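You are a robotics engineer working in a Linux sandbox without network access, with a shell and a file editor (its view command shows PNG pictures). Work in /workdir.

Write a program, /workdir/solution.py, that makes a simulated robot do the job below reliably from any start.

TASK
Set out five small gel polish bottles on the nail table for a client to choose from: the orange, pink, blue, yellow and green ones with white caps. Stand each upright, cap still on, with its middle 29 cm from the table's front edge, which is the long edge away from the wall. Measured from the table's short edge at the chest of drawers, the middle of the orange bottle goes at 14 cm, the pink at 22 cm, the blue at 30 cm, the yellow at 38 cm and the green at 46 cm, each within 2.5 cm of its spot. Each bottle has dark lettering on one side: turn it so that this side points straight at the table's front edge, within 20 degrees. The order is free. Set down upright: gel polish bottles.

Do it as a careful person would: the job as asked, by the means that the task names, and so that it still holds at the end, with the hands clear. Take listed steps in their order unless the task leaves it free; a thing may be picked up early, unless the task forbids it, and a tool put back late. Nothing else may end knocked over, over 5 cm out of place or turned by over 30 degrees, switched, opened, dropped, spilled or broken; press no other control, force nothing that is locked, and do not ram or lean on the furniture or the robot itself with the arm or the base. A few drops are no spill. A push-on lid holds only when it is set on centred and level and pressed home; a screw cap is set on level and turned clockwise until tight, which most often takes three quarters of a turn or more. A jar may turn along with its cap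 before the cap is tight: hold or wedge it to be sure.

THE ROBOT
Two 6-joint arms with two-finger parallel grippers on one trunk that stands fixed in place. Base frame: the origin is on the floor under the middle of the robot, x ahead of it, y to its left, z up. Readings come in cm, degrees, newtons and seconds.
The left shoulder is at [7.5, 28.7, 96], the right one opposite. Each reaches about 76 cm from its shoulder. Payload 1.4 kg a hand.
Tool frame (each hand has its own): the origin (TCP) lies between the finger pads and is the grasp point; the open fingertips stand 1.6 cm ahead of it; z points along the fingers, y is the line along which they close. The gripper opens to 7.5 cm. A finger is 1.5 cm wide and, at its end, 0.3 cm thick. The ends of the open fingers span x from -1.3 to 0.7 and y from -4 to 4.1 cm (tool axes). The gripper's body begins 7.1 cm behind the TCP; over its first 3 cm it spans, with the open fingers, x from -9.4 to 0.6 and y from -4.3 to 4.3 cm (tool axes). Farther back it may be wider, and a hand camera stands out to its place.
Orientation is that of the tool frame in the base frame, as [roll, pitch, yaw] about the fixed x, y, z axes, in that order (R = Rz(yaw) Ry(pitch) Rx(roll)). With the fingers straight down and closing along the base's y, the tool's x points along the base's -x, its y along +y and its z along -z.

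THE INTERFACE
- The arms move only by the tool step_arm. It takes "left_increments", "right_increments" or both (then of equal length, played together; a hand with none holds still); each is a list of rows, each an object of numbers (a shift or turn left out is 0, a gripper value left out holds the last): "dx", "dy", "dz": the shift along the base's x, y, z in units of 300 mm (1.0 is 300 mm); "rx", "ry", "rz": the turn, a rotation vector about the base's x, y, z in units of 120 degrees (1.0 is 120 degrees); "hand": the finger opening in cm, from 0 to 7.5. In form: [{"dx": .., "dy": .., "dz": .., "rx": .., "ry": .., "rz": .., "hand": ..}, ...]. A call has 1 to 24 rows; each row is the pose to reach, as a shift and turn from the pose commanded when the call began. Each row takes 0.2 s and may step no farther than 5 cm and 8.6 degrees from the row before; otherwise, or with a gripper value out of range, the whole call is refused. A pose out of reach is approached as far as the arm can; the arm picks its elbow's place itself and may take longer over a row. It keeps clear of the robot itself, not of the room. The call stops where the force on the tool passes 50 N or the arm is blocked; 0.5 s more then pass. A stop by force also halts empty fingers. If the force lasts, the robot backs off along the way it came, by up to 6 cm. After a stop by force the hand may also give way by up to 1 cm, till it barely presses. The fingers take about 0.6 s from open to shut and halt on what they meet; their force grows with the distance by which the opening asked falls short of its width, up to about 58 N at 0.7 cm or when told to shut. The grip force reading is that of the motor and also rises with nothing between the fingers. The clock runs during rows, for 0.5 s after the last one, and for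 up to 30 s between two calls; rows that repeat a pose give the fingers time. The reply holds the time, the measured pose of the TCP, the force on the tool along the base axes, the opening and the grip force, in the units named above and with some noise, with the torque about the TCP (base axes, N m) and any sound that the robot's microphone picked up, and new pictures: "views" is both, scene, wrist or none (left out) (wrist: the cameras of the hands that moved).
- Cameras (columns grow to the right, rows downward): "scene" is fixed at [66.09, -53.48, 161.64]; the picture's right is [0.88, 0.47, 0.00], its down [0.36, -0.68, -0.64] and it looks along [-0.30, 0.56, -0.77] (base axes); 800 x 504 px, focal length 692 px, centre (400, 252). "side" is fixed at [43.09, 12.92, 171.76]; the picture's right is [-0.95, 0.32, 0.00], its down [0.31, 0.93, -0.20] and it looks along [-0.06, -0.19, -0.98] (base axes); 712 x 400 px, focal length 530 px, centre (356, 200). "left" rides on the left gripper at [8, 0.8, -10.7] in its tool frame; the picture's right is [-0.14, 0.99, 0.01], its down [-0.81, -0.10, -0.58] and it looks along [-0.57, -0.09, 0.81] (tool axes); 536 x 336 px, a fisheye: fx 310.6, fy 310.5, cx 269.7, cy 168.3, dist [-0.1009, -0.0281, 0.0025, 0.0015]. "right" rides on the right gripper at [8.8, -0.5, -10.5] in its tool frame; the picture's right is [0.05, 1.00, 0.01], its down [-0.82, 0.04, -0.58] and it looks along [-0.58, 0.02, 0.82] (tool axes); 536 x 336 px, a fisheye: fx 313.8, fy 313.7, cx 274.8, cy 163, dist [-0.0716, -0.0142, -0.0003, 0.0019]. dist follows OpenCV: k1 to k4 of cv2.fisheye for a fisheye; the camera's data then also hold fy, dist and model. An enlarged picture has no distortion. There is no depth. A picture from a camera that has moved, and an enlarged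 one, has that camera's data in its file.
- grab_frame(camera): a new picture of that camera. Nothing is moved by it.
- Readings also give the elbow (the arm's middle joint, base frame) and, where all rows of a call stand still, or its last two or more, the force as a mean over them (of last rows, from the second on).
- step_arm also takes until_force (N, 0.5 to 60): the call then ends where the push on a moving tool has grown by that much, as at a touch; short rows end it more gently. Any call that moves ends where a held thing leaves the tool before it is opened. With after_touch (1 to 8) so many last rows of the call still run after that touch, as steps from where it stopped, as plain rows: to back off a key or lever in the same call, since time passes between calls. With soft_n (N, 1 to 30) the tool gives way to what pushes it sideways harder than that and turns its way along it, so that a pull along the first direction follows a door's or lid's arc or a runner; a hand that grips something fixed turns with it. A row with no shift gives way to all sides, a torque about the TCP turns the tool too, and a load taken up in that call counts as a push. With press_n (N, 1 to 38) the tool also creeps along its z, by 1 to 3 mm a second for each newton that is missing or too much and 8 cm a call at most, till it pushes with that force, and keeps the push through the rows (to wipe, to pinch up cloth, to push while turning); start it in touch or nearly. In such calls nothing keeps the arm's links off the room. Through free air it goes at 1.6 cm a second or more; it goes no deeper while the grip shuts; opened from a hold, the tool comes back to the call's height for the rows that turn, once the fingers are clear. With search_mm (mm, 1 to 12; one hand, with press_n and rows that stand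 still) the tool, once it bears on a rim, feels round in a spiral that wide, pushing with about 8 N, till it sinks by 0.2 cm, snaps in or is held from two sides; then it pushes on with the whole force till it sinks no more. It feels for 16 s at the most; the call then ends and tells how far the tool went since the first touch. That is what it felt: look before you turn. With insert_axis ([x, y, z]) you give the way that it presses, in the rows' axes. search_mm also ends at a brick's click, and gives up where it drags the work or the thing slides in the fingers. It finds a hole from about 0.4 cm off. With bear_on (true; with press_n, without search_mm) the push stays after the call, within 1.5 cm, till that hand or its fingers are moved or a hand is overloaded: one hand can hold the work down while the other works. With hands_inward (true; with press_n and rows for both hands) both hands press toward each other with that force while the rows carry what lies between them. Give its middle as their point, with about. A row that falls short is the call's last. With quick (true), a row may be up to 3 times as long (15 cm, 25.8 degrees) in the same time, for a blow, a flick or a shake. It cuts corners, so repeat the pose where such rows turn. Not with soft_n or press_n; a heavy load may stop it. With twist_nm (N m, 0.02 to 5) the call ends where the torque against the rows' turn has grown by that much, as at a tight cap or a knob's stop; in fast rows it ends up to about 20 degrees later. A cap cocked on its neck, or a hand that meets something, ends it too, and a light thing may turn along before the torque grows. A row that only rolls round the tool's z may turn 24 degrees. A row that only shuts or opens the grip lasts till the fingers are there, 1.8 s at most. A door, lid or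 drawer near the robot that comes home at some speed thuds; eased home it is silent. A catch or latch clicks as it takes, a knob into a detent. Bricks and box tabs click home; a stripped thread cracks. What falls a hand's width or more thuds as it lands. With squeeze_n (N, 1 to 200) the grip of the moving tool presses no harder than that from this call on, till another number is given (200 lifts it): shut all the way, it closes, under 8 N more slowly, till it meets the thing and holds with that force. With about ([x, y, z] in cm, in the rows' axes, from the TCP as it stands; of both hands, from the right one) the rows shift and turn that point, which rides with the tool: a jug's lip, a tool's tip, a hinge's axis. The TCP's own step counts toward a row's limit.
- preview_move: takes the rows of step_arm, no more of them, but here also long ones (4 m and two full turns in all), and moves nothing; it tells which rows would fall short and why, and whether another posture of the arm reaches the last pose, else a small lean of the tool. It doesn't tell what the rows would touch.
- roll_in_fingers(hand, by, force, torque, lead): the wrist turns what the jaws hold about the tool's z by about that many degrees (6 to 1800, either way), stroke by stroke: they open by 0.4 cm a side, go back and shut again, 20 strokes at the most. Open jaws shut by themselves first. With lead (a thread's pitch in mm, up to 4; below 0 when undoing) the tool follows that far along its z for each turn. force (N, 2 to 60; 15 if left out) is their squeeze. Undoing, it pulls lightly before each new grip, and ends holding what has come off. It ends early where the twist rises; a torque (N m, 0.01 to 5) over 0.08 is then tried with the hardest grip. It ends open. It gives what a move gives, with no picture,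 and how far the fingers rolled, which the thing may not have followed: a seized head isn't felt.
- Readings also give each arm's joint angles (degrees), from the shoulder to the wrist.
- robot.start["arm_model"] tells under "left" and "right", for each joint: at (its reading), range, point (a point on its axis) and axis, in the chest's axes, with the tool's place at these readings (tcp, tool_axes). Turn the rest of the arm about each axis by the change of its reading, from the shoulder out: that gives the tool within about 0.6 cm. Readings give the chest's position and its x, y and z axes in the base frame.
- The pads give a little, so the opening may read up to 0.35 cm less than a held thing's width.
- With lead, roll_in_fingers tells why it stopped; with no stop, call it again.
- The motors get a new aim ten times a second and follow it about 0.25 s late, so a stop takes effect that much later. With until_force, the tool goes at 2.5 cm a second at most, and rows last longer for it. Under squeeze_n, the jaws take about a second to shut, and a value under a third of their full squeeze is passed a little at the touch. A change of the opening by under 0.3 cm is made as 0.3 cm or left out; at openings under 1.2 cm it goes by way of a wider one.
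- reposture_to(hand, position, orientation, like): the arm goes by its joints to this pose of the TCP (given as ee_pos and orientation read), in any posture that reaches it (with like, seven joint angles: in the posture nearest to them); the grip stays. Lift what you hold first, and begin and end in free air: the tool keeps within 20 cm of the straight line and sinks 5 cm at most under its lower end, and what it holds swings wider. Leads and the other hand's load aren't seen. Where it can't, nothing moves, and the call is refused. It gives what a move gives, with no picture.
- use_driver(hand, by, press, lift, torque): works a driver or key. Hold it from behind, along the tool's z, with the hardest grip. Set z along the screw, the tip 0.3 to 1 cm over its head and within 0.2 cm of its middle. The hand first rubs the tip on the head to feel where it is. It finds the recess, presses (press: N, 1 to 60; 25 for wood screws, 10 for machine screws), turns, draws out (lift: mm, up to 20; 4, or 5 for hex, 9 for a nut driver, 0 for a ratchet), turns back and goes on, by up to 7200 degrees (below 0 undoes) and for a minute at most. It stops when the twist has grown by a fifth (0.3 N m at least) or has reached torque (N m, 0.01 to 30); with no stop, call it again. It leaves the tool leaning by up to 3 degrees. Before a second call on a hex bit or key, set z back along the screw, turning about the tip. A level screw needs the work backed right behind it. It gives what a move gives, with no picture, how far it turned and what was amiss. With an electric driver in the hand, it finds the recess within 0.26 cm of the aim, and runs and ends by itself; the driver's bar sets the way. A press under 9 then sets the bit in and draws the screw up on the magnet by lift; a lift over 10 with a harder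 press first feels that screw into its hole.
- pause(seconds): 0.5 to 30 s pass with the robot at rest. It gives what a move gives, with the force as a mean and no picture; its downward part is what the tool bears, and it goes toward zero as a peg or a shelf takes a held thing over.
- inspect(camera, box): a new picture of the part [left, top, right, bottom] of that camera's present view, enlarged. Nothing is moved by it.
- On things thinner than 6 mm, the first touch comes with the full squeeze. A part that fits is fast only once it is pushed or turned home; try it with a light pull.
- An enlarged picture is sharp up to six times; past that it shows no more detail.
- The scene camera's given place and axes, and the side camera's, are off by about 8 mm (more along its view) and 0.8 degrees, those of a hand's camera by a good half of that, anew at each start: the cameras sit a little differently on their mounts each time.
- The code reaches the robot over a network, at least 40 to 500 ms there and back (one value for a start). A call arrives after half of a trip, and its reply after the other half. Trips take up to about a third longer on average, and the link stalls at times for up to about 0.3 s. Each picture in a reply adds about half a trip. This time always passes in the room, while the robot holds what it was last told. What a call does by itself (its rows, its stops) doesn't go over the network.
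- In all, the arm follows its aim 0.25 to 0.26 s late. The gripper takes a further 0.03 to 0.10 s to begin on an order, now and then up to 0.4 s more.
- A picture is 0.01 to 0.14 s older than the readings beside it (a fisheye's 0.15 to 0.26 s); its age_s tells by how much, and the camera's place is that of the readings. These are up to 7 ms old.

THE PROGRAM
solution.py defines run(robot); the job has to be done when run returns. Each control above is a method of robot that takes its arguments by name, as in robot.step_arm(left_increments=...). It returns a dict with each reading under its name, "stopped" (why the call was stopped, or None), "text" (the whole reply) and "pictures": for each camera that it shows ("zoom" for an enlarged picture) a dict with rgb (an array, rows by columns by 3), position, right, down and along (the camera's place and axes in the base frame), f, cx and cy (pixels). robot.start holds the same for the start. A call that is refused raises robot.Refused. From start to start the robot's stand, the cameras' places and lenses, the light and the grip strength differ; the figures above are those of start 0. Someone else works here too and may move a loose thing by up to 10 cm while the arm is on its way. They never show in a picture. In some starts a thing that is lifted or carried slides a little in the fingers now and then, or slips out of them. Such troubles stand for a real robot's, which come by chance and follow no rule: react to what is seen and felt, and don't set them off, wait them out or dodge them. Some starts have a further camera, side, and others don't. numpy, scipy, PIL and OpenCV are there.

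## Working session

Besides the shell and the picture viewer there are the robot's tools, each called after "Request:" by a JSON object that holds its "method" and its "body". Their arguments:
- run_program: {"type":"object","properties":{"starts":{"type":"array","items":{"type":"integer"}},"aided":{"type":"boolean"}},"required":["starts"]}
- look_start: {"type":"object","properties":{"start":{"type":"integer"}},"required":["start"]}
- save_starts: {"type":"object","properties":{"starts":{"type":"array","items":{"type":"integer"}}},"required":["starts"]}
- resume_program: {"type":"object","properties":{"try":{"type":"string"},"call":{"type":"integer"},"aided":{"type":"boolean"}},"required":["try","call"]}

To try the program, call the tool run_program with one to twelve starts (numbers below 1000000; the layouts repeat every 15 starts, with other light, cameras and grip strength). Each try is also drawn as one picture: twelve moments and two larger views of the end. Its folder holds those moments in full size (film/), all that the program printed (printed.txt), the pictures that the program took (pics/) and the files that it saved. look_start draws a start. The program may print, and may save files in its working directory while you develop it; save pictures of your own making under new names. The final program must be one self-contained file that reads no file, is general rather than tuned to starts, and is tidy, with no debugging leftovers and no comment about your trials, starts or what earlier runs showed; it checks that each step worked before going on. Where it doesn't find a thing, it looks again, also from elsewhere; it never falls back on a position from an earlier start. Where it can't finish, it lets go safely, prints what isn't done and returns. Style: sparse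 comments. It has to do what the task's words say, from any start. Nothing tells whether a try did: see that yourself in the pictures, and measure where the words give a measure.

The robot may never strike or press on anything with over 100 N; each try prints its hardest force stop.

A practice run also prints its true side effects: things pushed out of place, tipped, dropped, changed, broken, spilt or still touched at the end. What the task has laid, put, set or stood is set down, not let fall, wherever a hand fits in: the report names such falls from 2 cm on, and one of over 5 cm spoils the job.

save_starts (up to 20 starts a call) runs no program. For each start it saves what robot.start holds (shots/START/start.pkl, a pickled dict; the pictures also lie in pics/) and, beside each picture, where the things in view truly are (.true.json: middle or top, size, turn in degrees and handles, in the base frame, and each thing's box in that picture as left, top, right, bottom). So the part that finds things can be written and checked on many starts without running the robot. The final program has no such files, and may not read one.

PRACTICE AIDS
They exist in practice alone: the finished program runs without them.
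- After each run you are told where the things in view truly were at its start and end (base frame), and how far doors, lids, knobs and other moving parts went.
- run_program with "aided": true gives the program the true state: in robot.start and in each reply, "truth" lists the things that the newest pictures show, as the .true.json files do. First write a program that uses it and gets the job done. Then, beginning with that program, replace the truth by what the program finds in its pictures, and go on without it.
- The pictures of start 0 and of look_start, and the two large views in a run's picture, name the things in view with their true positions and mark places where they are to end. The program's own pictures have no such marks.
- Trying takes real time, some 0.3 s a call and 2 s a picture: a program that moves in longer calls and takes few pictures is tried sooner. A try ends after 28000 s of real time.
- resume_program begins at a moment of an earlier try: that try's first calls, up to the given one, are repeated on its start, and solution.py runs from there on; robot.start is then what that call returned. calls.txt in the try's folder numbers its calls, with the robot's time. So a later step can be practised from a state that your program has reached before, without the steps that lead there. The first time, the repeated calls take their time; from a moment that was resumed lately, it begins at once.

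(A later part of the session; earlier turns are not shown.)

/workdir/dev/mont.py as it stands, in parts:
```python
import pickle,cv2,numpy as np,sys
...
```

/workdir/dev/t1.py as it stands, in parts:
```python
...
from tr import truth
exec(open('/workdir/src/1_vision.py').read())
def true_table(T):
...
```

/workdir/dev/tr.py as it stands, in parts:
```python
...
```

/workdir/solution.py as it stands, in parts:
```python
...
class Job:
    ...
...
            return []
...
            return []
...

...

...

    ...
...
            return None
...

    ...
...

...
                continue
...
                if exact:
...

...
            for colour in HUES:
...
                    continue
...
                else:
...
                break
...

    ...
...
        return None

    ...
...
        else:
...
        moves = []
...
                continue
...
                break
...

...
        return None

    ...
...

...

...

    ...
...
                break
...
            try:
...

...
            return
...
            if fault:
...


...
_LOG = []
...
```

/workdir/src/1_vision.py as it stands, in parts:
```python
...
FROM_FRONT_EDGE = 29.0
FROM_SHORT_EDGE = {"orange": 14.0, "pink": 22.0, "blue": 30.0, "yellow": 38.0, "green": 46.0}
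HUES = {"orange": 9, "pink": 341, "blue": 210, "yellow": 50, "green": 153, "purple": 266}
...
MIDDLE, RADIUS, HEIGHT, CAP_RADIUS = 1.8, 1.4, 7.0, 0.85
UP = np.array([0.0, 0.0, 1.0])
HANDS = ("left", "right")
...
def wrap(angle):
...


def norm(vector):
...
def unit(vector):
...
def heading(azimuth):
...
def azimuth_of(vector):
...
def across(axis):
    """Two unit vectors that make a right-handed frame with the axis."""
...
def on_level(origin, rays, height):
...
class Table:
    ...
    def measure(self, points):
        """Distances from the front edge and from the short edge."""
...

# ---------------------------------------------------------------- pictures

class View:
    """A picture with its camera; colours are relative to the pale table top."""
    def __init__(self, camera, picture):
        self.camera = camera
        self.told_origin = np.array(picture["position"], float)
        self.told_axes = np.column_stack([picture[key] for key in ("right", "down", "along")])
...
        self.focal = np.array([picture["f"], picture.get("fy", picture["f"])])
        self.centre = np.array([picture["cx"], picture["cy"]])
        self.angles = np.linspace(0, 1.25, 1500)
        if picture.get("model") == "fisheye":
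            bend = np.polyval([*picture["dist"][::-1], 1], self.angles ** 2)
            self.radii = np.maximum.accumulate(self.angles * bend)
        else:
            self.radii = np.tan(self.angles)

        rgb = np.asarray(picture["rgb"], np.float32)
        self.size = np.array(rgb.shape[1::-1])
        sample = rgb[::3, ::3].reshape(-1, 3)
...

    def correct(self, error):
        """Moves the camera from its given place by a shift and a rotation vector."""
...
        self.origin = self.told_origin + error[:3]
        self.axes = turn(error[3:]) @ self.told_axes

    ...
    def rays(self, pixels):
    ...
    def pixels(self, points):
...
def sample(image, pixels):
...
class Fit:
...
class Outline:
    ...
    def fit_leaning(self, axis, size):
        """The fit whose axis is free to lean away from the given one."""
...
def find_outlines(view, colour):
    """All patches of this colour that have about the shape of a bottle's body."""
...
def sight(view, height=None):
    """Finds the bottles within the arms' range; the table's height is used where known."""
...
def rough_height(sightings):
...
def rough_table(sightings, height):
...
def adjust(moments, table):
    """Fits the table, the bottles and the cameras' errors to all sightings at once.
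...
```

```bash
cd /workdir; sed -i 's/\[-28.6,-60.2\]/[-29.1,-60.0]/; s/45.9\*k/46.1*k/' dev/t1.py
cat > src/2_reading.py <<'E'


# ---------------------------------------------------------------- close looks

def fit_size(outline, middle, axis=UP):
    """The bottle's size against the nominal one, given where it is."""
    origin = outline.view.origin
    return norm(middle - origin) / norm(outline.fit(axis).middle - origin)


def lying_axis(outlines):
    """The way the cap points if the outlines are those of a lying bottle, else None."""
    def misfit(axis):
        return sum(outline.fit(axis).misfit for outline in outlines)

    coarse = min(np.arange(0.0, 360.0, 10.0), key=lambda azimuth: misfit(heading(azimuth)))
    axis = min(heading(coarse + np.arange(-8.0, 9.0, 2.0)), key=misfit)
    return axis if misfit(axis) < 0.8 * misfit(UP) else None


def unwrap_ink(view, fit, size, azimuths):
    """Where the body's wall bears dark print: rows are heights, columns the azimuths."""
    outward = heading(azimuths)
    outward = unit(outward - np.outer(outward @ fit.axis, fit.axis))
    heights = np.arange(-1.25, 0.95, 0.025)[:, None, None]
    wall = sample(view.value, view.pixels(fit.middle + size * (RADIUS * outward + heights * fit.axis)))
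    ground = cv2.morphologyEx(wall, cv2.MORPH_CLOSE, np.ones((27, 5), np.uint8))
    ink = cv2.GaussianBlur(1 - wall / np.maximum(ground, 0.05), (0, 0), 0.7)
    return ink - np.median(ink)


def read_lettering(view, fit, size):
    """The azimuth to which the lettering points (None if unseen) and whether it is exact.

    All lines of print are centred on the label, so one that is seen from end to end gives
    the middle. Lines that run out of sight only give a guess.
    """
    limit, usual_half_width = 74, 42
    toward_camera = azimuth_of(view.origin - fit.middle)
    ink = unwrap_ink(view, fit, size, toward_camera + np.arange(-limit, limit + 1.0))
    printed = ink > 0.09
    spaced = np.pad(printed, ((0, 0), (20, 20))).astype(np.uint8)
    joined = cv2.morphologyEx(spaced, cv2.MORPH_CLOSE, np.ones((1, 15), np.uint8))[:, 20:-20]
    labels, _ = ndimage.label(joined, np.ones((3, 3)))
    lines = [(columns.start - limit, columns.stop - 1 - limit)
             for label, (rows, columns) in enumerate(ndimage.find_objects(labels), 1)
             if 0 < rows.start < rows.stop - 4 < len(ink) - 4 and ink[labels == label].sum() > 6]
    if not lines:
        return None, False
    first, last = np.array(lines).T
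    seen_first, seen_last = first > 10 - limit, last < limit - 10
    entire = seen_first & seen_last & (last - first > 22)
    if entire.any():
        middle = np.average((first + last)[entire] / 2, weights=(last - first)[entire])
        mirrored = np.clip(2 * middle - np.array([last.max(), first.min()]), -limit, limit)
        if (mirrored[0] > first.min() - 16) and (mirrored[1] < last.max() + 16):
            return toward_camera + middle, True
    if seen_first.all() == seen_last.all():
        return toward_camera + (first.min() + last.max()) / 2, False
    if seen_first.all():
        return toward_camera + first.min() + usual_half_width, False
    return toward_camera + last.max() - usual_half_width, False


def find_fingertip(view, tip, along):
    """The pixel of the dark finger's end, which is expected near the given place."""
    expected, behind = view.pixels(np.array([tip, tip - 2 * along]))
    forward = unit(expected - behind)
    ahead, aside = np.mgrid[-55:35:0.25, -40:40:0.25]
    grid = expected + ahead[..., None] * forward + aside[..., None] * forward[::-1] * [1, -1]
    dark = (sample(view.value, grid) < 0.5) & (sample(view.saturation, grid) < 0.3)
    labels, count = ndimage.label(dark)
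    rooted = np.bincount(labels[0], minlength=count + 1)[1:]
    if not rooted.any():
        return None
    finger = labels == 1 + rooted.argmax()
    end = ahead[finger].max()
    if end > 33 or np.ptp(aside[finger & (ahead > end - 8)]) > 16:
        return None
    return grid[finger & (ahead > end - 1.5)].mean(0)


def camera_shift(view, position, axes, width):
    """How far the hand's camera sits from its given place (tool axes), by the fingertips."""
    rows, sides = [], []
    for side in (-1, 1):
        tip = position + axes @ [FINGERTIP[0], side * (width / 2 + FINGERTIP[1]), FINGERTIP[2]]
        pixel = find_fingertip(view, tip, axes[:, 2])
        if pixel is None:
            return None
        normals = across(view.rays(pixel))
        rows.append(normals @ axes)
        sides.append(normals @ (tip - view.origin))
    shift = np.linalg.lstsq(np.concatenate(rows), np.concatenate(sides), rcond=None)[0]
    return shift if norm(shift) < 1.8 else None
E
sed -i 's/^HANDS = ("left", "right")/HANDS = ("left", "right")\nFINGERTIP = (0.2, 0.15, 1.6)/' src/1_vision.py
cat > src/3_motion.py <<'E'


# ---------------------------------------------------------------- planning
# A pose is (x, y, z, azimuth, tilt): the fingers close level and lean from straight down
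# toward the azimuth.

GRIP_HEIGHT = 5.6
OPENING = 4.6
LIFT = 1.3
CLEAR_HEIGHT = 10.8


@dataclass
class Bottle:
    middle: np.ndarray
    axis: np.ndarray
    facing: float = None
    exact: bool = False

    @property
    def upright(self):
        return self.axis[2] > 0.7

    def balls(self):
        shape = np.array([[-0.6, 1.6], [0.7, 1.6], [3.0, 1.0], [4.3, 1.05]])
        return np.column_stack([self.middle + shape[:, :1] * self.axis, shape[:, 1]])


@dataclass
class Move:
    side: str
    pick: np.ndarray
    place: np.ndarray
    lift: float
    detour: np.ndarray
    result: Bottle
    cost: float


def hand_axes(poses):
    ahead, tilt = heading(poses[..., 3]), np.radians(poses[..., 4:5])
    z = np.sin(tilt) * ahead - np.cos(tilt) * UP
    y = np.cross(UP, ahead)
    return np.stack([np.cross(y, z), y, z], axis=-1)


def shifted(poses, shift):
    poses = np.array(poses, float)
    poses[..., :3] += shift
    return poses


def at_height(poses, height):
    return shifted(poses, (height - poses[..., 2:3]) * UP)


def hover(poses, table_height):
    """The pose above a grip from which the hand clears all bottles and sees this one."""
    return at_height(shifted(poses, -1.5 * heading(poses[..., 3])), table_height + CLEAR_HEIGHT)


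def carry_route(pick, place, lift, detour):
    height = np.maximum(pick[..., 2:3], place[..., 2:3]) + lift
    start, end = at_height(pick, height), at_height(place, height)
    return [start, shifted((start + end) / 2, detour), end]


def along_route(route, steps):
    return np.concatenate([np.linspace(a, b, steps) for a, b in zip(route, route[1:])])


def reach_margin(side, poses):
    """How far the poses lie inside the arm's range: in cm of stretch, or 4 degrees of a joint."""
    upper_arm, forearm, elbow_bend, wrist_link = 26.4, 25.22, 13.8, 7.4
    axes = hand_axes(poses)
    base = np.array([6.0, 30.0 if side == "left" else -30.0, 96.0])
    wrist = poses[..., :3] + axes @ [-4.4, 0.0, -16.63] - base
    outward = unit(wrist * [1, 1, 0])
    x, z = axes[..., 0], axes[..., 2]
    pitch = np.arctan2(np.sum(z * outward, -1), z[..., 2]) % (2 * np.pi)
    swing = np.degrees(np.arcsin(np.sum(z * np.cross(UP, outward), -1)))
    hinge = np.sin(pitch)[..., None] * UP - np.cos(pitch)[..., None] * outward
    roll = np.degrees(np.arccos(np.clip(-np.sum(hinge * x, -1), -1, 1)))
    out = norm(wrist[..., :2]) - 2.0 - wrist_link * np.sin(pitch)
    rise = wrist[..., 2] - wrist_link * np.cos(pitch)
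    stretch = np.hypot(out, rise)
    cosine = (stretch ** 2 - upper_arm ** 2 - forearm ** 2) / (2 * upper_arm * forearm)
    bend = np.arccos(np.clip(cosine, -1, 1))
    shoulder = np.arctan2(out, rise) - np.arctan2(forearm * np.sin(bend),
                                                  upper_arm + forearm * np.cos(bend))
    joints = [88 - np.abs(np.degrees(pitch - shoulder - bend)), 75 - np.abs(swing), 118 - roll,
              165 - elbow_bend - np.degrees(bend)]
    return np.minimum(upper_arm + forearm - stretch, np.min(joints, axis=0) / 4)


def hand_balls():
    """Balls (x, y, z, radius in the tool frame) that cover the open hand and its camera."""
    half = OPENING / 2
    one_side = np.array([[-0.3, half + 0.1, 0.9, 0.7], [-0.3, half + 0.2, -0.6, 1.0],
                         [-0.8, half + 0.8, -2.6, 1.6], [-1.2, half + 1.8, -5.2, 2.2],
                         [-4.5, half + 1.0, -6.0, 2.4], [-8.0, 3.0, -8.3, 2.0]])
    camera = [[8.6, 0.0, -10.8, 2.2], [5.0, 0.0, -11.2, 1.3], [2.0, 0.0, -11.5, 1.3]]
    return np.concatenate([one_side, one_side * [1, -1, 1, 1], camera])


def hand_clearance(poses, obstacles, table_height):
    """The least gap from the hand to the obstacles, the table top and the robot's trunk."""
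    balls = hand_balls()
    centres = poses[..., None, :3] + np.einsum("...ij,kj->...ki", hand_axes(poses), balls[:, :3])
    gaps = np.where(balls[:, 2] < -4, centres[..., 2] - table_height, np.inf)
    gaps = np.minimum(gaps, np.maximum(centres[..., 0] - 15.0, centres[..., 2] - 94.0))
    for obstacle in obstacles:
        gaps = np.minimum(gaps, norm(centres - obstacle[:3]) - obstacle[3])
    angular_doubt = 0.06 * norm(balls[:, :3])
    return (gaps - balls[:, 3] - angular_doubt).min(-1)


def grip_point(bottle, size):
    point = bottle.middle + size * (GRIP_HEIGHT - MIDDLE) * bottle.axis
    return point if bottle.upright else point + 0.8 * UP


def grip_choices(bottle, result, size):
    """All pairs of poses that take the bottle by its cap and leave it as in the result."""
    if bottle.upright:
        spin = wrap(result.facing - bottle.facing)
        spins = {spin, spin - np.sign(spin) * 360} if abs(spin) > 150 else {spin}
        angles = [(a, t, a + s, t) for a in range(-150, 151, 5) for t in range(10, 51, 5) for s in spins]
    else:
        cap = azimuth_of(bottle.axis)
        if result.upright:
            angles = [(wrap(cap + flip), sign * t, a, sign * (t - 90)) for a in range(-170, 171, 10)
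                      for t in (35, 40, 45) for flip, sign in ((180, 1), (0, -1))]
        else:
            spin = wrap(azimuth_of(result.axis) - cap)
            angles = [(wrap(cap + flip), t, wrap(cap + flip) + spin, t)
                      for flip in (0, 180) for t in range(-20, 41, 5)]
    angles = np.array(angles, float)
    return [np.column_stack([np.tile(grip_point(state, size), (len(angles), 1)), part])
            for state, part in ((bottle, angles[:, :2]), (result, angles[:, 2:]))]


def plan_move(bottle, result, others, table_height, size):
    """The easiest single pick and place that gives the result, or None."""
    obstacles = np.reshape([other.balls() for other in others], (-1, 4))

    def load_gap(poses):
        gaps = norm(poses[..., None, :2] - obstacles[:, :2]) - obstacles[:, 3]
        return gaps.min(initial=np.inf) - (RADIUS if bottle.upright else GRIP_HEIGHT)

    all_picks, all_places = grip_choices(bottle, result, size)
    if load_gap(all_places[0]) < 1.2:
        return None
    aside = heading(azimuth_of(result.middle - bottle.middle) + 90)
    routes = [(LIFT, bow * aside) for bow in (0, 3, -3, 6, -6)] + [(HEIGHT + 2, 0 * aside)]
    moves = []
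    for (lift, detour), side in itertools.product(routes, HANDS):
        route_cost = 0.3 * norm(detour) + lift - LIFT
        if any(move.cost < route_cost for move in moves):
            continue
        track = along_route(carry_route(all_picks[0], all_places[0], lift, detour), 12)
        if lift < HEIGHT and load_gap(track) < min(1.5, load_gap(track[[0, -1]]) - 0.1):
            continue
        fits = np.minimum(reach_margin(side, all_picks), reach_margin(side, all_places)) > 1.5
        if not fits.any():
            continue
        picks, places = all_picks[fits], all_places[fits]
        poses = np.concatenate([along_route([hover(picks, table_height), picks], 4),
                                along_route(carry_route(picks, places, lift, detour), 8),
                                along_route([places, hover(places, table_height)], 4)])
        margin = reach_margin(side, poses).min(0)
        gap = hand_clearance(poses, obstacles, table_height).min(0)
        cost = (route_cost + 0.6 * np.maximum(5 - margin, 0) + 1.5 * np.maximum(2.5 - gap, 0)
                + np.abs(picks[:, 4] - 25) / 25 + (np.abs(picks[:, 3]) + 2 * np.abs(places[:, 3])) / 120)
        cost[(margin < 1.5) | (gap < 0.3)] = np.inf
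        best = cost.argmin()
        if np.isfinite(cost[best]):
            moves.append(Move(side, picks[best], places[best], lift, detour, result, cost[best]))
    return min(moves, key=lambda move: move.cost, default=None)


# ---------------------------------------------------------------- the robot

class Setback(Exception):
    """A step did not work; the job goes on with a new look at the table."""


class Arm:
    """One arm, steered by the difference between the wanted pose and its readings."""

    def __init__(self, robot, side, readings):
        self.robot, self.side, self.readings = robot, side, readings
        view = View(side, readings["pictures"][side])
        self.mount = (view.origin - self.position) @ self.axes, self.axes.T @ view.axes
        self.camera_shifts = []

    @property
    def position(self):
        return np.array(self.readings[f"{self.side}_ee_pos"], float)

    @property
    def axes(self):
        angles = self.readings[f"{self.side}_orientation"]
        return Rotation.from_euler("xyz", angles, degrees=True).as_matrix()

    @property
    def width(self):
        return self.readings[f"{self.side}_width"]

    @property
    def pose(self):
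        _, y, z = self.axes.T
        azimuth = wrap(azimuth_of(y) - 90)
        return np.r_[self.position, azimuth, np.degrees(np.arctan2(z @ heading(azimuth), -z[2]))]

    @property
    def camera_error(self):
        shift = np.median(self.camera_shifts, axis=0) if self.camera_shifts else np.zeros(3)
        return np.r_[self.axes @ shift, 0, 0, 0]

    def place_camera(self, view):
        view.origin = self.position + self.axes @ self.mount[0]
        view.axes = self.axes @ self.mount[1]

    def steps_to(self, poses):
        turns = Rotation.from_matrix(hand_axes(poses) @ self.axes.T).as_rotvec(degrees=True)
        return np.column_stack([poses[:, :3] - self.position, turns])

    def rows(self, steps, **extra):
        scaled = np.asarray(steps, float) / [30, 30, 30, 120, 120, 120]
        names = ("dx", "dy", "dz", "rx", "ry", "rz")
        return {f"{self.side}_increments": [dict(zip(names, row), **extra) for row in scaled.tolist()]}

    def play(self, rows, **options):
        reply = self.robot.step_arm(**rows, **options)
        self.readings.update(reply)
        if reply["stopped"]:
            raise Setback(f"the {self.side} arm stopped: {reply['stopped']}")

    def can_follow(self, route):
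        reply = self.robot.preview_move(**self.rows(self.steps_to(along_route(route, 3))))
        return "would fall short" not in reply["text"]

    def move(self, goal, pace=3.0, leg=60.0):
        """Goes to the pose at so many cm a row, checking the readings after each leg."""
        def rows_between(a, b):
            return int(np.ceil(max(norm((b - a)[:3]) / pace, norm((b - a)[3:]) / 6, 1)))

        start = self.pose
        legs = int(np.ceil(max(norm((goal - start)[:3]) / leg, rows_between(start, goal) / 18)))
        for end in np.linspace(start, goal, legs + 1)[1:]:
            count = int(np.clip(rows_between(self.pose, end), 2, 23))
            steps = self.steps_to(np.linspace(self.pose, end, count + 1))
            steps -= np.linspace(1, 0, count + 1)[:, None] * steps[0]
            self.play(self.rows([*steps[1:], steps[-1]]))

    def settle(self, goal, within, tries=3):
        for _ in range(tries):
            if norm(goal[:3] - self.position) > within:
                self.move(goal, pace=1.0)

    def open(self, width):
        self.play(self.rows(np.zeros((2, 6)), hand=width))

    def shut(self):
        self.play(self.rows(np.zeros((6, 6)), hand=0.0), squeeze_n=20)

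    def lower_to_touch(self, goal):
        """Sinks toward the pose and on, till the height stops following the command."""
        stalled = 0.0
        for _ in range(30):
            before = self.position[2]
            sink = float(np.clip(0.6 * (before - goal[2] - 0.3), 0.35, 2.0))
            step = 0.6 * self.steps_to(goal[None])[0]
            step[2] = -sink
            self.play(self.rows([step / 2, step, step]))
            stalled = stalled + sink if before - self.position[2] < 0.35 * sink else 0.0
            near = self.position[2] < goal[2] + 0.6
            if stalled > (0.6 if near else 3.0):
                return
            if self.position[2] < goal[2] - 1.8:
                return
E
cat > src/4_job.py <<'E'


# ---------------------------------------------------------------- the job

class Job:
    # Poses of the left hand for looking at the table, heights over its top; mirrored for the right.
    LOOKOUTS = np.array([[27, 27, 26, -25, 18], [29, 15, 26, 0, 4], [28, 40, 24, -45, 22],
                         [36, 20, 28, -15, 14]], float)

    def __init__(self, robot):
        self.robot = robot
        readings = dict(robot.start)
        self.arms = {side: Arm(robot, side, readings) for side in HANDS}
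        pictures = robot.start["pictures"]
        self.lenses = {camera: View(camera, picture) for camera, picture in pictures.items()}
        self.moments = []
        self.table = None
        self.height = None
        self.bottles = {}
        self.set_down = None
        self.sizes = []
        self.attempts = dict.fromkeys(FROM_SHORT_EDGE, 0)
        self.take_in([View(camera, picture) for camera, picture in pictures.items()])

    @property
    def size(self):
        return float(np.median(self.sizes)) if self.sizes else 1.0

    # ---- looking

    def take_in(self, views):
        """Adds pictures of one moment to the map and returns their sightings."""
        if self.height is None:
            self.height = rough_height([sight(view) for view in views])
        if self.height is None:
            return []
        sightings = [sight(view, self.height) for view in views]
        moments = self.moments + [sightings]
        if len(self.moments) < 2 or not self.edges_known():
            self.moments = moments
            self.table = rough_table(sum(moments, []), self.height)
        if self.table is None:
            return []
        self.table = adjust(moments, self.table)
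        self.height = self.table.corner[2]
        return sightings

    def edges_known(self):
        """Whether at least two pictures agree with the map on each of the two edges."""
        def agrees(s, edge):
            points = on_level(s.view.origin, s.edges[edge] @ s.view.axes.T, self.height)
            return np.abs(self.table.measure(points)[:, edge]).max() < 0.6

        return self.table is not None and all(
            sum(edge in s.edges and agrees(s, edge) for s in sum(self.moments, [])) >= 2
            for edge in (0, 1))

    def park(self, lookout=0):
        for side, arm in self.arms.items():
            pose = self.LOOKOUTS[lookout] * ([1, 1, 1, 1, 1] if side == "left" else [1, -1, 1, -1, 1])
            pose[2] = arm.position[2] if self.height is None else pose[2] + self.height
            if norm((pose - arm.pose)[:3]) > 3:
                arm.move(pose, pace=4.0)

    def grab(self, camera):
        view = View(camera, self.robot.grab_frame(camera=camera)["pictures"][camera])
        arm = self.arms.get(camera)
        if arm:
            shift = camera_shift(view, arm.position, arm.axes, arm.width)
            if shift is not None:
                arm.camera_shifts.append(shift)
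        return view

    def enlarge(self, view, error, colour, middle, margin):
        """The outline of the bottle nearest to this place in an enlarged picture, or None."""
        line = unit(middle - view.origin)
        rim = view.pixels(middle + margin * heading(np.arange(0.0, 360.0, 30.0))[:, :2] @ across(line))
        low, high = np.maximum(rim.min(0), 0).astype(int), np.minimum(rim.max(0), view.size).astype(int)
        if (high - low).min() < 16:
            return None
        reply = self.robot.inspect(camera=view.camera, box=low.tolist() + high.tolist())
        zoom = View(view.camera, reply["pictures"]["zoom"])
        zoom.correct(error)
        outlines = [outline for outline in find_outlines(zoom, colour)
                    if 0.65 < fit_size(outline, middle) < 1.5]
        return min(outlines, key=lambda outline: norm(outline.fit().middle - middle), default=None)

    def look_closely(self, arm, colour, middle, margin=4.0):
        lens = self.lenses[arm.side]
        arm.place_camera(lens)
        return self.enlarge(lens, arm.camera_error, colour, middle, margin)

    def locate(self, colour, sightings):
        """The bottle's middle and the sightings that agree on it."""
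        seen = [s for s in sightings if colour in s.rays]
        if not seen:
            return None, []
        places = np.array([s.place(colour, self.height + MIDDLE) for s in seen])
        weights = np.array([(1.0 if s.outlines[colour].whole else 0.2)
                            / (0.05 + s.outlines[colour].fit().misfit) for s in seen])
        close = norm(places[:, None] - places) < 1.5
        agreed = close[np.argmax(close @ weights)]
        middle = np.average(places[agreed], axis=0, weights=weights[agreed])
        return middle, list(itertools.compress(seen, agreed))

    def examine(self, colour, middle, sightings):
        """Finds out from enlarged pictures how a bottle stands and where its lettering points."""
        bottle = Bottle(middle, UP)
        outlines = {s.view.camera: s.outlines[colour] for s in sightings}
        for s in sorted(sightings, key=lambda s: norm(s.view.origin - middle)):
            outline = self.enlarge(s.view, s.view.error, colour, middle, 4.5)
            if outline is None or not outline.whole:
                continue
            outlines[s.view.camera] = outline
            fit = outline.fit(UP, self.size)
            if fit.misfit < 0.04:
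                self.sizes.append(fit_size(outline, middle))
                facing, exact = read_lettering(outline.view, fit, self.size)
                if exact:
                    return Bottle(middle, UP, facing, True)
                if bottle.facing is None:
                    bottle.facing = facing
        axis = lying_axis(list(outlines.values()))
        return bottle if axis is None else Bottle(middle - (MIDDLE - RADIUS) * UP, axis)

    def survey(self):
        """Brings the map up to date, looking from further places while something is missing."""
        bottles = {}
        for lookout in range(len(self.LOOKOUTS)):
            self.park(lookout)
            sightings = self.take_in([self.grab(camera) for camera in self.lenses])
            for colour in HUES:
                middle, seen = self.locate(colour, sightings)
                if not seen:
                    continue
                known = bottles.get(colour) or self.bottles.get(colour)
                leeway = 2.0 if colour == self.set_down else 0.8
                if known and known.upright and norm((known.middle - middle)[:2]) < leeway:
                    bottles[colour] = Bottle(middle, UP, known.facing, known.exact)
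                elif colour in FROM_SHORT_EDGE:
                    bottles[colour] = self.examine(colour, middle, seen)
                else:
                    bottles[colour] = Bottle(middle, UP)
            if self.edges_known() and all(colour in bottles for colour in FROM_SHORT_EDGE):
                break
        self.bottles, self.set_down = bottles, None

    # ---- deciding

    def goal(self, colour):
        spot = self.table.point(FROM_FRONT_EDGE, FROM_SHORT_EDGE[colour])
        return Bottle(spot + MIDDLE * UP, UP, self.table.inward + 180)

    def fault(self, colour, distance=1.5, angle=11.0):
        """What is still wrong with this bottle, or None."""
        bottle = self.bottles.get(colour)
        if bottle is None:
            return "was not found"
        goal = self.goal(colour)
        if not bottle.upright:
            return "lies on its side"
        if norm((bottle.middle - goal.middle)[:2]) > distance:
            return "is not on its spot"
        if not bottle.exact or abs(wrap(bottle.facing - goal.facing)) > angle:
            return "does not show its lettering to the front"
        return None

    def plan(self, colour, bottle, result, ignore_others=False):
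        others = [] if ignore_others else [b for name, b in self.bottles.items() if name != colour]
        return plan_move(bottle, result, others, self.height, self.size)

    def direct_move(self, colour):
        bottle = self.bottles[colour]
        if bottle.upright and bottle.facing is not None:
            return self.plan(colour, bottle, self.goal(colour))
        return None

    def preparing_move(self, colour):
        """A move to a free place, after which the bottle is easier to bring to its spot."""
        bottle, goal = self.bottles[colour], self.goal(colour)
        spots = [self.table.point(back, along) for back in (10, 15, 20) for along in range(10, 51, 5)]
        spots.sort(key=lambda spot: norm(spot - bottle.middle))
        if bottle.upright:
            if bottle.facing is None:
                # Lettering that the hands' cameras can't see points away from them.
                bottle = Bottle(bottle.middle, UP, self.table.inward)
            spin = wrap(goal.facing - bottle.facing)
            results = [Bottle(spot + MIDDLE * UP, UP, bottle.facing + share * spin)
                       for spot in spots for share in (0.65, 0.35)]
        else:
            results = [Bottle(spot + MIDDLE * UP, UP) for spot in spots]
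            results += [Bottle(spot + RADIUS * UP, heading(azimuth))
                        for spot in spots for azimuth in (180.0, 120.0, -120.0)]
        moves = []
        for result in results:
            move = self.plan(colour, bottle, result)
            if move is None:
                continue
            aim = goal if bottle.upright else Bottle(result.middle + (MIDDLE - RADIUS) * UP, UP)
            if bottle.upright == result.upright and not self.plan(colour, result, aim, True):
                move.cost += 20 + 0.2 * norm(result.middle - goal.middle)
            move.cost += 0 if result.upright else 10
            moves.append(move)
            if sum(move.cost < 20 for move in moves) >= 8:
                break
        return min(moves, key=lambda move: move.cost, default=None)

    def choose(self):
        """The next bottle and its move, or None if nothing more can be done."""
        open_colours = [colour for colour in FROM_SHORT_EDGE
                        if colour in self.bottles and self.attempts[colour] < 8 and self.fault(colour)]
        for planner in (self.direct_move, self.preparing_move):
            choices = [(colour, planner(colour)) for colour in open_colours]
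            choices = [(colour, move) for colour, move in choices if move]
            choices.sort(key=lambda choice: choice[1].cost + self.attempts[choice[0]])
            for colour, move in choices:
                route = [hover(move.pick, self.height), move.pick,
                         *carry_route(move.pick, move.place, move.lift, move.detour), move.place]
                if self.arms[move.side].can_follow(route):
                    return colour, move
        return None

    # ---- handling

    def approach(self, arm, colour, move):
        """Brings the open fingers round the cap; returns the bottle as this hand sees it."""
        bottle = self.bottles[colour]
        above = hover(move.pick, self.height)
        arm.open(OPENING)
        arm.move(shifted(above, 4 * UP), pace=4.0)
        arm.move(above, pace=2.0)
        self.check_unmoved(colour)
        middle, facing, exact = bottle.middle, bottle.facing, bottle.exact
        for visit in range(5):
            outline = self.look_closely(arm, colour, middle, 4.0 if visit else 5.0)
            fit = outline and outline.fit(bottle.axis, self.size)
            if not fit or fit.misfit > 0.08 or norm(fit.middle - middle) > (1.5 if visit else 3.0):
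                raise Setback(f"the {colour} bottle is not as it was last seen")
            middle = fit.middle
            if bottle.upright and not exact:
                read, exact = read_lettering(outline.view, fit, self.size)
                facing = read if exact else facing
            grip = shifted(move.pick, middle - bottle.middle)
            miss = (grip[:3] - arm.position) @ arm.axes
            if (np.abs(miss) < np.array([0.3, 0.2, 0.35]) * (1 + visit / 3)).all():
                return Bottle(middle, bottle.axis, facing, exact)
            arm.move(grip, pace=1.0)
            arm.settle(grip, 0.2, tries=2)
        raise Setback(f"the fingers did not get round the {colour} cap")

    def check_unmoved(self, colour):
        """Makes sure by the scene camera that no bottle has been moved since the survey."""
        view = self.grab("scene")
        view.correct(next(s.view.error for s in self.moments[0] if s.view.camera == "scene"))
        sighting = sight(view, self.height)
        for name, outline in sighting.outlines.items():
            known = self.bottles.get(name)
            if known and outline.whole and outline.fit().misfit < 0.07:
                if 2.0 < norm(sighting.place(name, known.middle[2]) - known.middle) < 13.0:
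                    raise Setback(f"the {name} bottle has been moved")

    def in_hand(self, arm, colour, expected):
        """How the bottle sits in the fingers, in the tool frame."""
        if not 1.1 < arm.width / self.size < 2.1:
            raise Setback(f"the {colour} bottle is not in the fingers")
        outline = self.look_closely(arm, colour, arm.position + arm.axes @ expected.middle, 4.5)
        fit = outline and outline.fit_leaning(arm.axes @ expected.axis, self.size)
        if not fit or fit.misfit > 0.06:
            return expected
        return Fit((fit.middle - arm.position) @ arm.axes, fit.axis @ arm.axes, fit.misfit)

    def carry_out(self, colour, move):
        arm = self.arms[move.side]
        planned = self.bottles[colour]
        seen = self.approach(arm, colour, move)
        place = move.place.copy()
        if seen.exact and planned.facing is not None:
            for share in (1.0, 0.6, 0.3):
                turned = move.place + [0, 0, 0, share * wrap(planned.facing - seen.facing), 0]
                if self.feasible(arm, colour, turned):
                    place = turned
                    break

        arm.shut()
        self.touch = pick = arm.pose
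        held = self.in_hand(arm, colour, Fit((seen.middle - arm.position) @ arm.axes,
                                             seen.axis @ arm.axes, 0.0))
        place[:3] += pick[:3] - move.pick[:3]
        start, *route = carry_route(pick, place, move.lift, move.detour)
        arm.move(start, pace=1.0)
        arm.settle(start, 0.5)
        for pose in route:
            arm.move(pose, pace=1.0, leg=4.0)

        now = self.in_hand(arm, colour, held)
        place[:3] -= hand_axes(place) @ (now.middle - held.middle)
        arm.lower_to_touch(place)
        middle = arm.position + arm.axes @ now.middle
        self.let_go(arm)

        del self.bottles[colour]
        outline = self.look_closely(arm, colour, middle)
        fit = outline and outline.fit(UP, self.size)
        if fit and move.result.upright and fit.misfit < 0.06 and norm(fit.middle - middle) < 1.5:
            facing, exact = read_lettering(outline.view, outline.fit_leaning(UP, self.size), self.size)
            if exact:
                self.bottles[colour], self.set_down = Bottle(move.result.middle, UP, facing, True), colour

    def feasible(self, arm, colour, pose):
        obstacles = np.reshape([b.balls() for name, b in self.bottles.items() if name != colour], (-1, 4))
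        return reach_margin(arm.side, pose) > 1.0 and hand_clearance(pose, obstacles, self.height) > 0.3

    def let_go(self, arm):
        arm.open(OPENING)
        above = hover(arm.pose, self.height)
        if arm.position[2] < above[2]:
            arm.move(shifted(above, UP), pace=1.2)

    def withdraw(self, arm):
        if arm.position[2] < self.height + CLEAR_HEIGHT + 2:
            arm.move(at_height(shifted(arm.pose, -2 * heading(arm.pose[3])), self.height + CLEAR_HEIGHT + 4))

    def work(self):
        self.survey()
        while self.table is not None:
            choice = self.choose()
            if choice is None:
                break
            colour, move = choice
            self.attempts[colour] += 1
            arm = self.arms[move.side]
            try:
                self.carry_out(colour, move)
            except (Setback, self.robot.Refused) as setback:
                print(f"Looking again: {setback}.")
                self.bottles.pop(colour, None)
                self.let_go(arm)
            self.withdraw(arm)
            self.survey()

    def report(self):
        if self.table is None:
            print("Not done: the table's corner and the bottles were not found.")
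            return
        faults = {colour: self.fault(colour, 2.5, 20.0) for colour in FROM_SHORT_EDGE}
        for colour, fault in faults.items():
            if fault:
                print(f"Not done: the {colour} bottle {fault}.")
        if not any(faults.values()):
            print("All five bottles stand on their spots with the lettering to the front.")


def run(robot):
    job = Job(robot)
    job.work()
    job.report()
E
python3 - <<'E'
p='/workdir/src/1_vision.py'; s=open(p).read()
s=s.replace("""        self.origin, self.axes = self.told_origin, self.told_axes
""","""        self.correct(np.zeros(6))
""").replace("""    def correct(self, error):
""","""    def correct(self, error):
        \"\"\"Moves the camera from its given place by a shift and a rotation vector.\"\"\"
        self.error = np.array(error)
""")
open(p,'w').write(s)
E
cat > build.sh <<'E'
#!/bin/sh
cd /workdir; cat src/1_vision.py src/2_reading.py src/3_motion.py src/4_job.py "$@" > solution.py; python3 -m py_compile solution.py
E
chmod +x build.sh
cat > dev/shim.py <<'E'


# ======================= DEV SHIM
import pickle as _pk, traceback as _tb, time as _time
np.set_printoptions(precision=2, suppress=True, linewidth=200)
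_LOG = []
class _Robot:
    def __init__(s, r): s._r = r; s.start = r.start; s.Refused = r.Refused; s.n = 0; _LOG.append(('start', {}, _strip(r.start)))
    def __getattr__(s, name):
        def call(**kw):
            s.n += 1
            r = getattr(s._r, name)(**kw); _LOG.append((name, kw, _strip(r)))
            if name == 'step_arm':
                S = 'left' if 'left_increments' in kw else 'right'; w = kw[S + '_increments'][-1]
                print(f"   #{s.n} {r['t']} {S[0]} d", np.array([w['dx'], w['dy'], w['dz']]) * 30, r[S + '_ee_pos'], r[S + '_orientation'], 'F', r[S + '_wrist_force'], r[S + '_width'], r[S + '_finger_force'], r['stopped'] or '', *[l for l in r['text'].split('\n') if 'sound' in l or 'heard' in l])
            elif name == 'preview_move': print(f'   #{s.n} preview', r['text'][:200])
            return r
        return call
def _strip(r):
    r = dict(r); r['pictures'] = {k: {a: b for a, b in v.items() if a != 'rgb'} for k, v in r.get('pictures', {}).items()}; return r
def _wrap(owner, name, show):
    f = owner[name] if isinstance(owner, dict) else getattr(owner, name)
    def g(*a, **k):
        t = _time.process_time(); r = f(*a, **k); m = show(r, *a)
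        if m: print(f'@{_R.n} {name}:', *m, '(%.1fs)' % (_time.process_time() - t))
        return r
    owner.__setitem__(name, g) if isinstance(owner, dict) else setattr(owner, name, g)
def _b(j, c, b): return f"{c}{j.table.measure(b.middle)}{'' if b.upright else ' LYING %.0f' % azimuth_of(b.axis)} {None if b.facing is None else round(wrap(b.facing - j.table.inward - 180))}{'' if b.exact else '?'}"
_wrap(Job, 'survey', lambda r, j, *a: j.table and (j.table.corner, round(j.table.inward, 1), 'size %.3f' % j.size, *[_b(j, c, b) for c, b in j.bottles.items()]))
_wrap(Job, 'choose', lambda r, j: r and (r[0], r[1].side, r[1].pick, r[1].place, r[1].lift, r[1].detour, round(r[1].cost, 1)))
def _enl(r, j, view, error, colour, middle, *a):
    _LOG.append(('enlarge', dict(n=_R.n, camera=view.camera, error=error, colour=colour, middle=middle), None))
    if r is None: return (view.camera, colour, 'NONE')
    f = r.fit(UP, j.size); return (view.camera, colour, f.middle, 'off', f.middle - middle, 'misfit %.3f' % f.misfit, r.whole)
_wrap(Job, 'enlarge', _enl)
_wrap(Job, 'in_hand', lambda r, *a: r and (r.middle, r.axis, '%.3f' % r.misfit))
_wrap(globals(), 'read_lettering', lambda r, v, f, s: (r[0] is not None and round(wrap(r[0])), r[1], 'rel', r[0] is not None and round(wrap(r[0] - azimuth_of(v.origin - f.middle)))))
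_wrap(globals(), 'camera_shift', lambda r, v, p, a, w: (v.camera, w, r))
_run = run
def _before(robot): pass
def run(robot):
    global _R
    _R = _Robot(robot)
    try:
        _before(_R); _run(_R)
    except Exception: print(_tb.format_exc())
    _pk.dump(_LOG, open('log.pkl', 'wb'))
    print('.' * 2400)
E
sed -i "s/    print('.' \* 2400)//" dev/shim.py
python3 - <<'E'
p='/workdir/dev/shim.py'; s=open(p).read()
s=s.replace("_LOG = []\n","""_LOG = []
import builtins as _bi
def print(*a):
    with open('trace.txt', 'a') as f: _bi.print(*a, file=f)
    if not str(a[0]).startswith((' ', '@')): _bi.print(*a)
""")
open(p,'w').write(s)
E
./build.sh dev/shim.py
```

```text
(no output)
```

Request:
{"method": "run_program", "body": {"starts": [0], "aided": true}}

```text
start 0: the program ran to its end; ended at 263 s after 187 calls; force stops 0; side effects: none; picture: runs/006_start0/film.png
truly, at the start (base frame, cm): gel bottle middle [46.7, -16.6, 78.4], turned -26.0 degrees; nail table top [71.8, 45.2, 76.2], turned -86.0 degrees; gel bottle middle [44.1, -8.7, 78.4], turned -156.0 degrees; gel bottle middle [45.6, -0.6, 78.4], turned -141.0 degrees; gel bottle middle [43.1, 7.2, 78.4], turned -136.0 degrees; gel bottle middle [44.6, 15.4, 78.4], turned -36.0 degrees; brush cap middle [43.1, 7.2, 79.9], turned -136.0 degrees; brush cap middle [44.6, 15.4, 79.9], turned -36.0 degrees; brush cap middle [45.6, -0.6, 79.9], turned -141.0 degrees; brush cap middle [44.1, -8.7, 79.9], turned -156.0 degrees; brush cap middle [44.9, 26.4, 79.9], turned 94.0 degrees; gel bottle middle [44.9, 26.4, 78.4], turned 94.0 degrees; brush cap middle [46.7, -16.6, 79.9], turned -26.0 degrees
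truly, at the end (base frame, cm): gel bottle middle [59.4, -16.0, 78.4], turned -91.0 degrees; nail table top [71.8, 45.2, 76.2], turned -86.0 degrees; gel bottle middle [58.3, -9.8, 78.4], turned -88.0 degrees; gel bottle middle [57.8, -1.3, 78.4], turned -86.0 degrees; gel bottle middle [56.9, 6.5, 78.4], turned -87.0 degrees; gel bottle middle [57.2, 15.2, 78.4], turned -88.0 degrees; brush cap middle [44.9, 26.4, 79.9], turned 94.0 degrees; gel bottle middle [44.9, 26.4, 78.4], turned 94.0 degrees; brush cap middle [57.2, 15.2, 79.9], turned -88.0 degrees; brush cap middle [59.4, -16.0, 79.9], turned -91.0 degrees; brush cap middle [58.3, -9.8, 79.9], turned -88.0 degrees; brush cap middle [56.9, 6.5, 79.9], turned -87.0 degrees
truly, parts that move: thirty second key slides from 0 (shut) to 2 (open) mm: -0 at the start, -0 to -0 on the way, -0 at the end; sixty second key slides from 0 (shut) to 2 (open) mm: -0 at the start, -0 to -0 on the way, -0 at the end; rhinestone wheel cover turns from 0 (shut) to 360 (open) degrees: 135.8 at the start, 135.8 to 135.8 on the way, 135.8 at the end; tweezer arm turns from 0 (shut) to 3 (open) degrees: -0 at the start, -0 to -0 on the way, -0 at the end; ninety second key slides from 0 (shut) to 2 (open) mm: -0 at the start, -0 to -0 on the way, -0 at the end; curing lamp drawer slides from 0 (shut) to 100 (open) mm: 0 at the start, 0 to 0 on the way, 0 at the end
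All five bottles stand on their spots with the lettering to the front.
```

```bash
cd /workdir
ls runs/006_start0; grep '^@' runs/006_start0/trace.txt | head -42 | cut -c1-230
```

```text
calls.txt
film
film.png
log.pkl
pics
printed.txt
solution.py
trace.txt
@4 camera_shift: right 7.5 [-0.05  0.35 -0.75] (0.0s)
@5 camera_shift: left 7.5 [-0.   -0.01 -0.33] (0.0s)
@7 enlarge: right orange [ 46.44 -16.92  78.87] off [-0.98 -0.41  1.14] misfit 0.034 True (0.0s)
@7 read_lettering: -119 True rel 34 (0.0s)
@8 enlarge: right pink [44.91 -8.53 77.85] off [-0.01  0.15  0.12] misfit 0.035 True (0.0s)
@8 read_lettering: 121 False rel -99 (0.0s)
@9 enlarge: left pink [44.92 -8.43 77.99] off [-0.    0.25  0.26] misfit 0.036 True (0.0s)
@9 read_lettering: 114 True rel -10 (0.0s)
@10 enlarge: right blue [46.41 -0.36 77.83] off [0.04 0.15 0.1 ] misfit 0.037 True (0.0s)
@10 read_lettering: 124 False rel -103 (0.0s)
@11 enlarge: left blue [46.87 -0.87 77.39] off [ 0.5  -0.36 -0.34] misfit 0.054 False (0.0s)
@12 enlarge: side blue [46.48 -1.11 73.06] off [ 0.11 -0.6  -4.67] misfit 0.043 True (0.0s)
@13 enlarge: scene blue [46.34 -0.19 77.24] off [-0.03  0.32 -0.48] misfit 0.040 True (0.0s)
@14 enlarge: left yellow [43.94  7.47 77.86] off [0.1  0.06 0.13] misfit 0.036 True (0.0s)
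@14 read_lettering: 134 True rel -3 (0.0s)
@15 enlarge: left green [45.59 15.49 77.65] off [ 0.29 -0.04 -0.08] misfit 0.038 True (0.0s)
@15 read_lettering: -127 False rel 84 (0.0s)
@16 enlarge: right green [45.38 15.73 77.83] off [0.08 0.2  0.1 ] misfit 0.038 True (0.0s)
@16 read_lettering: -126 True rel -5 (0.0s)
@16 survey: [ 31.41 -32.61  75.93] 3.7 size 1.034 orange[17.02 15.03] 57 pink[15.03 23.  ] -69 blue[17.01 31.06] -60? yellow[15.   39.12] -50 green[16.99 47.14] 50 purple[18.02 58.21] None? (1.2s)
@17 choose: green left [45.31 15.53 81.66 45.   25.  ] [57.36 15.18 81.66 -5.35 25.  ] 1.3 [0. 0. 0.] 0.5 (0.3s)
@22 enlarge: left green [44.46 15.92 77.88] off [-0.84  0.39  0.15] misfit 0.051 True (0.0s)
@26 enlarge: left green [44.73 16.   77.84] off [ 0.27  0.08 -0.04] misfit 0.043 True (0.0s)
@29 enlarge: left green [44.74 16.   77.84] off [ 0.  0. -0.] misfit 0.044 True (0.0s)
@31 enlarge: left green [44.8  15.86 77.89] off [ 0.06 -0.14  0.05] misfit 0.043 True (0.0s)
@31 in_hand: [1.88 0.14 3.4 ] [-0.35 -0.03 -0.93] 0.042 (0.0s)
@38 enlarge: left green [56.98 15.63 79.21] off [ 0.19 -0.06 -0.12] misfit 0.040 True (0.0s)
@38 in_hand: [1.85 0.11 3.41] [-0.35 -0.03 -0.93] 0.037 (0.0s)
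@47 enlarge: left green [57.24 15.39 77.82] off [-0.02 -0.12 -0.14] misfit 0.040 True (0.0s)
@47 read_lettering: -178 True rel 12 (0.0s)
@51 camera_shift: right 7.5 [-0.06  0.36 -0.74] (0.0s)
@52 camera_shift: left 4.55 [-0.03 -0.06 -0.27] (0.0s)
@53 survey: [ 31.46 -32.68  75.88] 3.7 size 1.034 orange[17.01 15.01] 57 pink[15.02 23.01] -69 blue[17.01 31.04] -60? yellow[15.01 39.09] -50 green[29.58 46.13] -1 purple[18.04 58.18] None? (1.3s)
@54 choose: orange right [ 47.46 -16.59  81.61  55.    30.  ] [ 59.49 -16.82  81.61  -2.15  30.  ] 1.3 [0. 0. 0.] 0.7 (0.2s)
@59 enlarge: right orange [ 46.3  -16.48  77.6 ] off [-1.17  0.11 -0.08] misfit 0.047 True (0.0s)
@63 enlarge: right orange [ 46.66 -16.37  77.43] off [ 0.36  0.11 -0.17] misfit 0.042 True (0.0s)
@66 enlarge: right orange [ 46.67 -16.4   77.48] off [ 0.01 -0.03  0.05] misfit 0.043 True (0.0s)
@68 enlarge: right orange [ 46.6  -16.37  77.56] off [-0.08  0.03  0.08] misfit 0.042 True (0.0s)
@68 in_hand: [1.97 0.17 3.24] [-0.49 -0.04 -0.87] 0.036 (0.0s)
@75 enlarge: right orange [ 59.32 -16.18  77.68] off [-0.14  0.1  -2.22] misfit 0.046 True (0.0s)
@75 in_hand: [3.27 0.21 4.96] [-0.49 -0.04 -0.87] 0.037 (0.0s)
@80 enlarge: right orange [ 59.34 -16.12  77.57] off [-0.02  0.04 -0.16] misfit 0.033 True (0.0s)
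```

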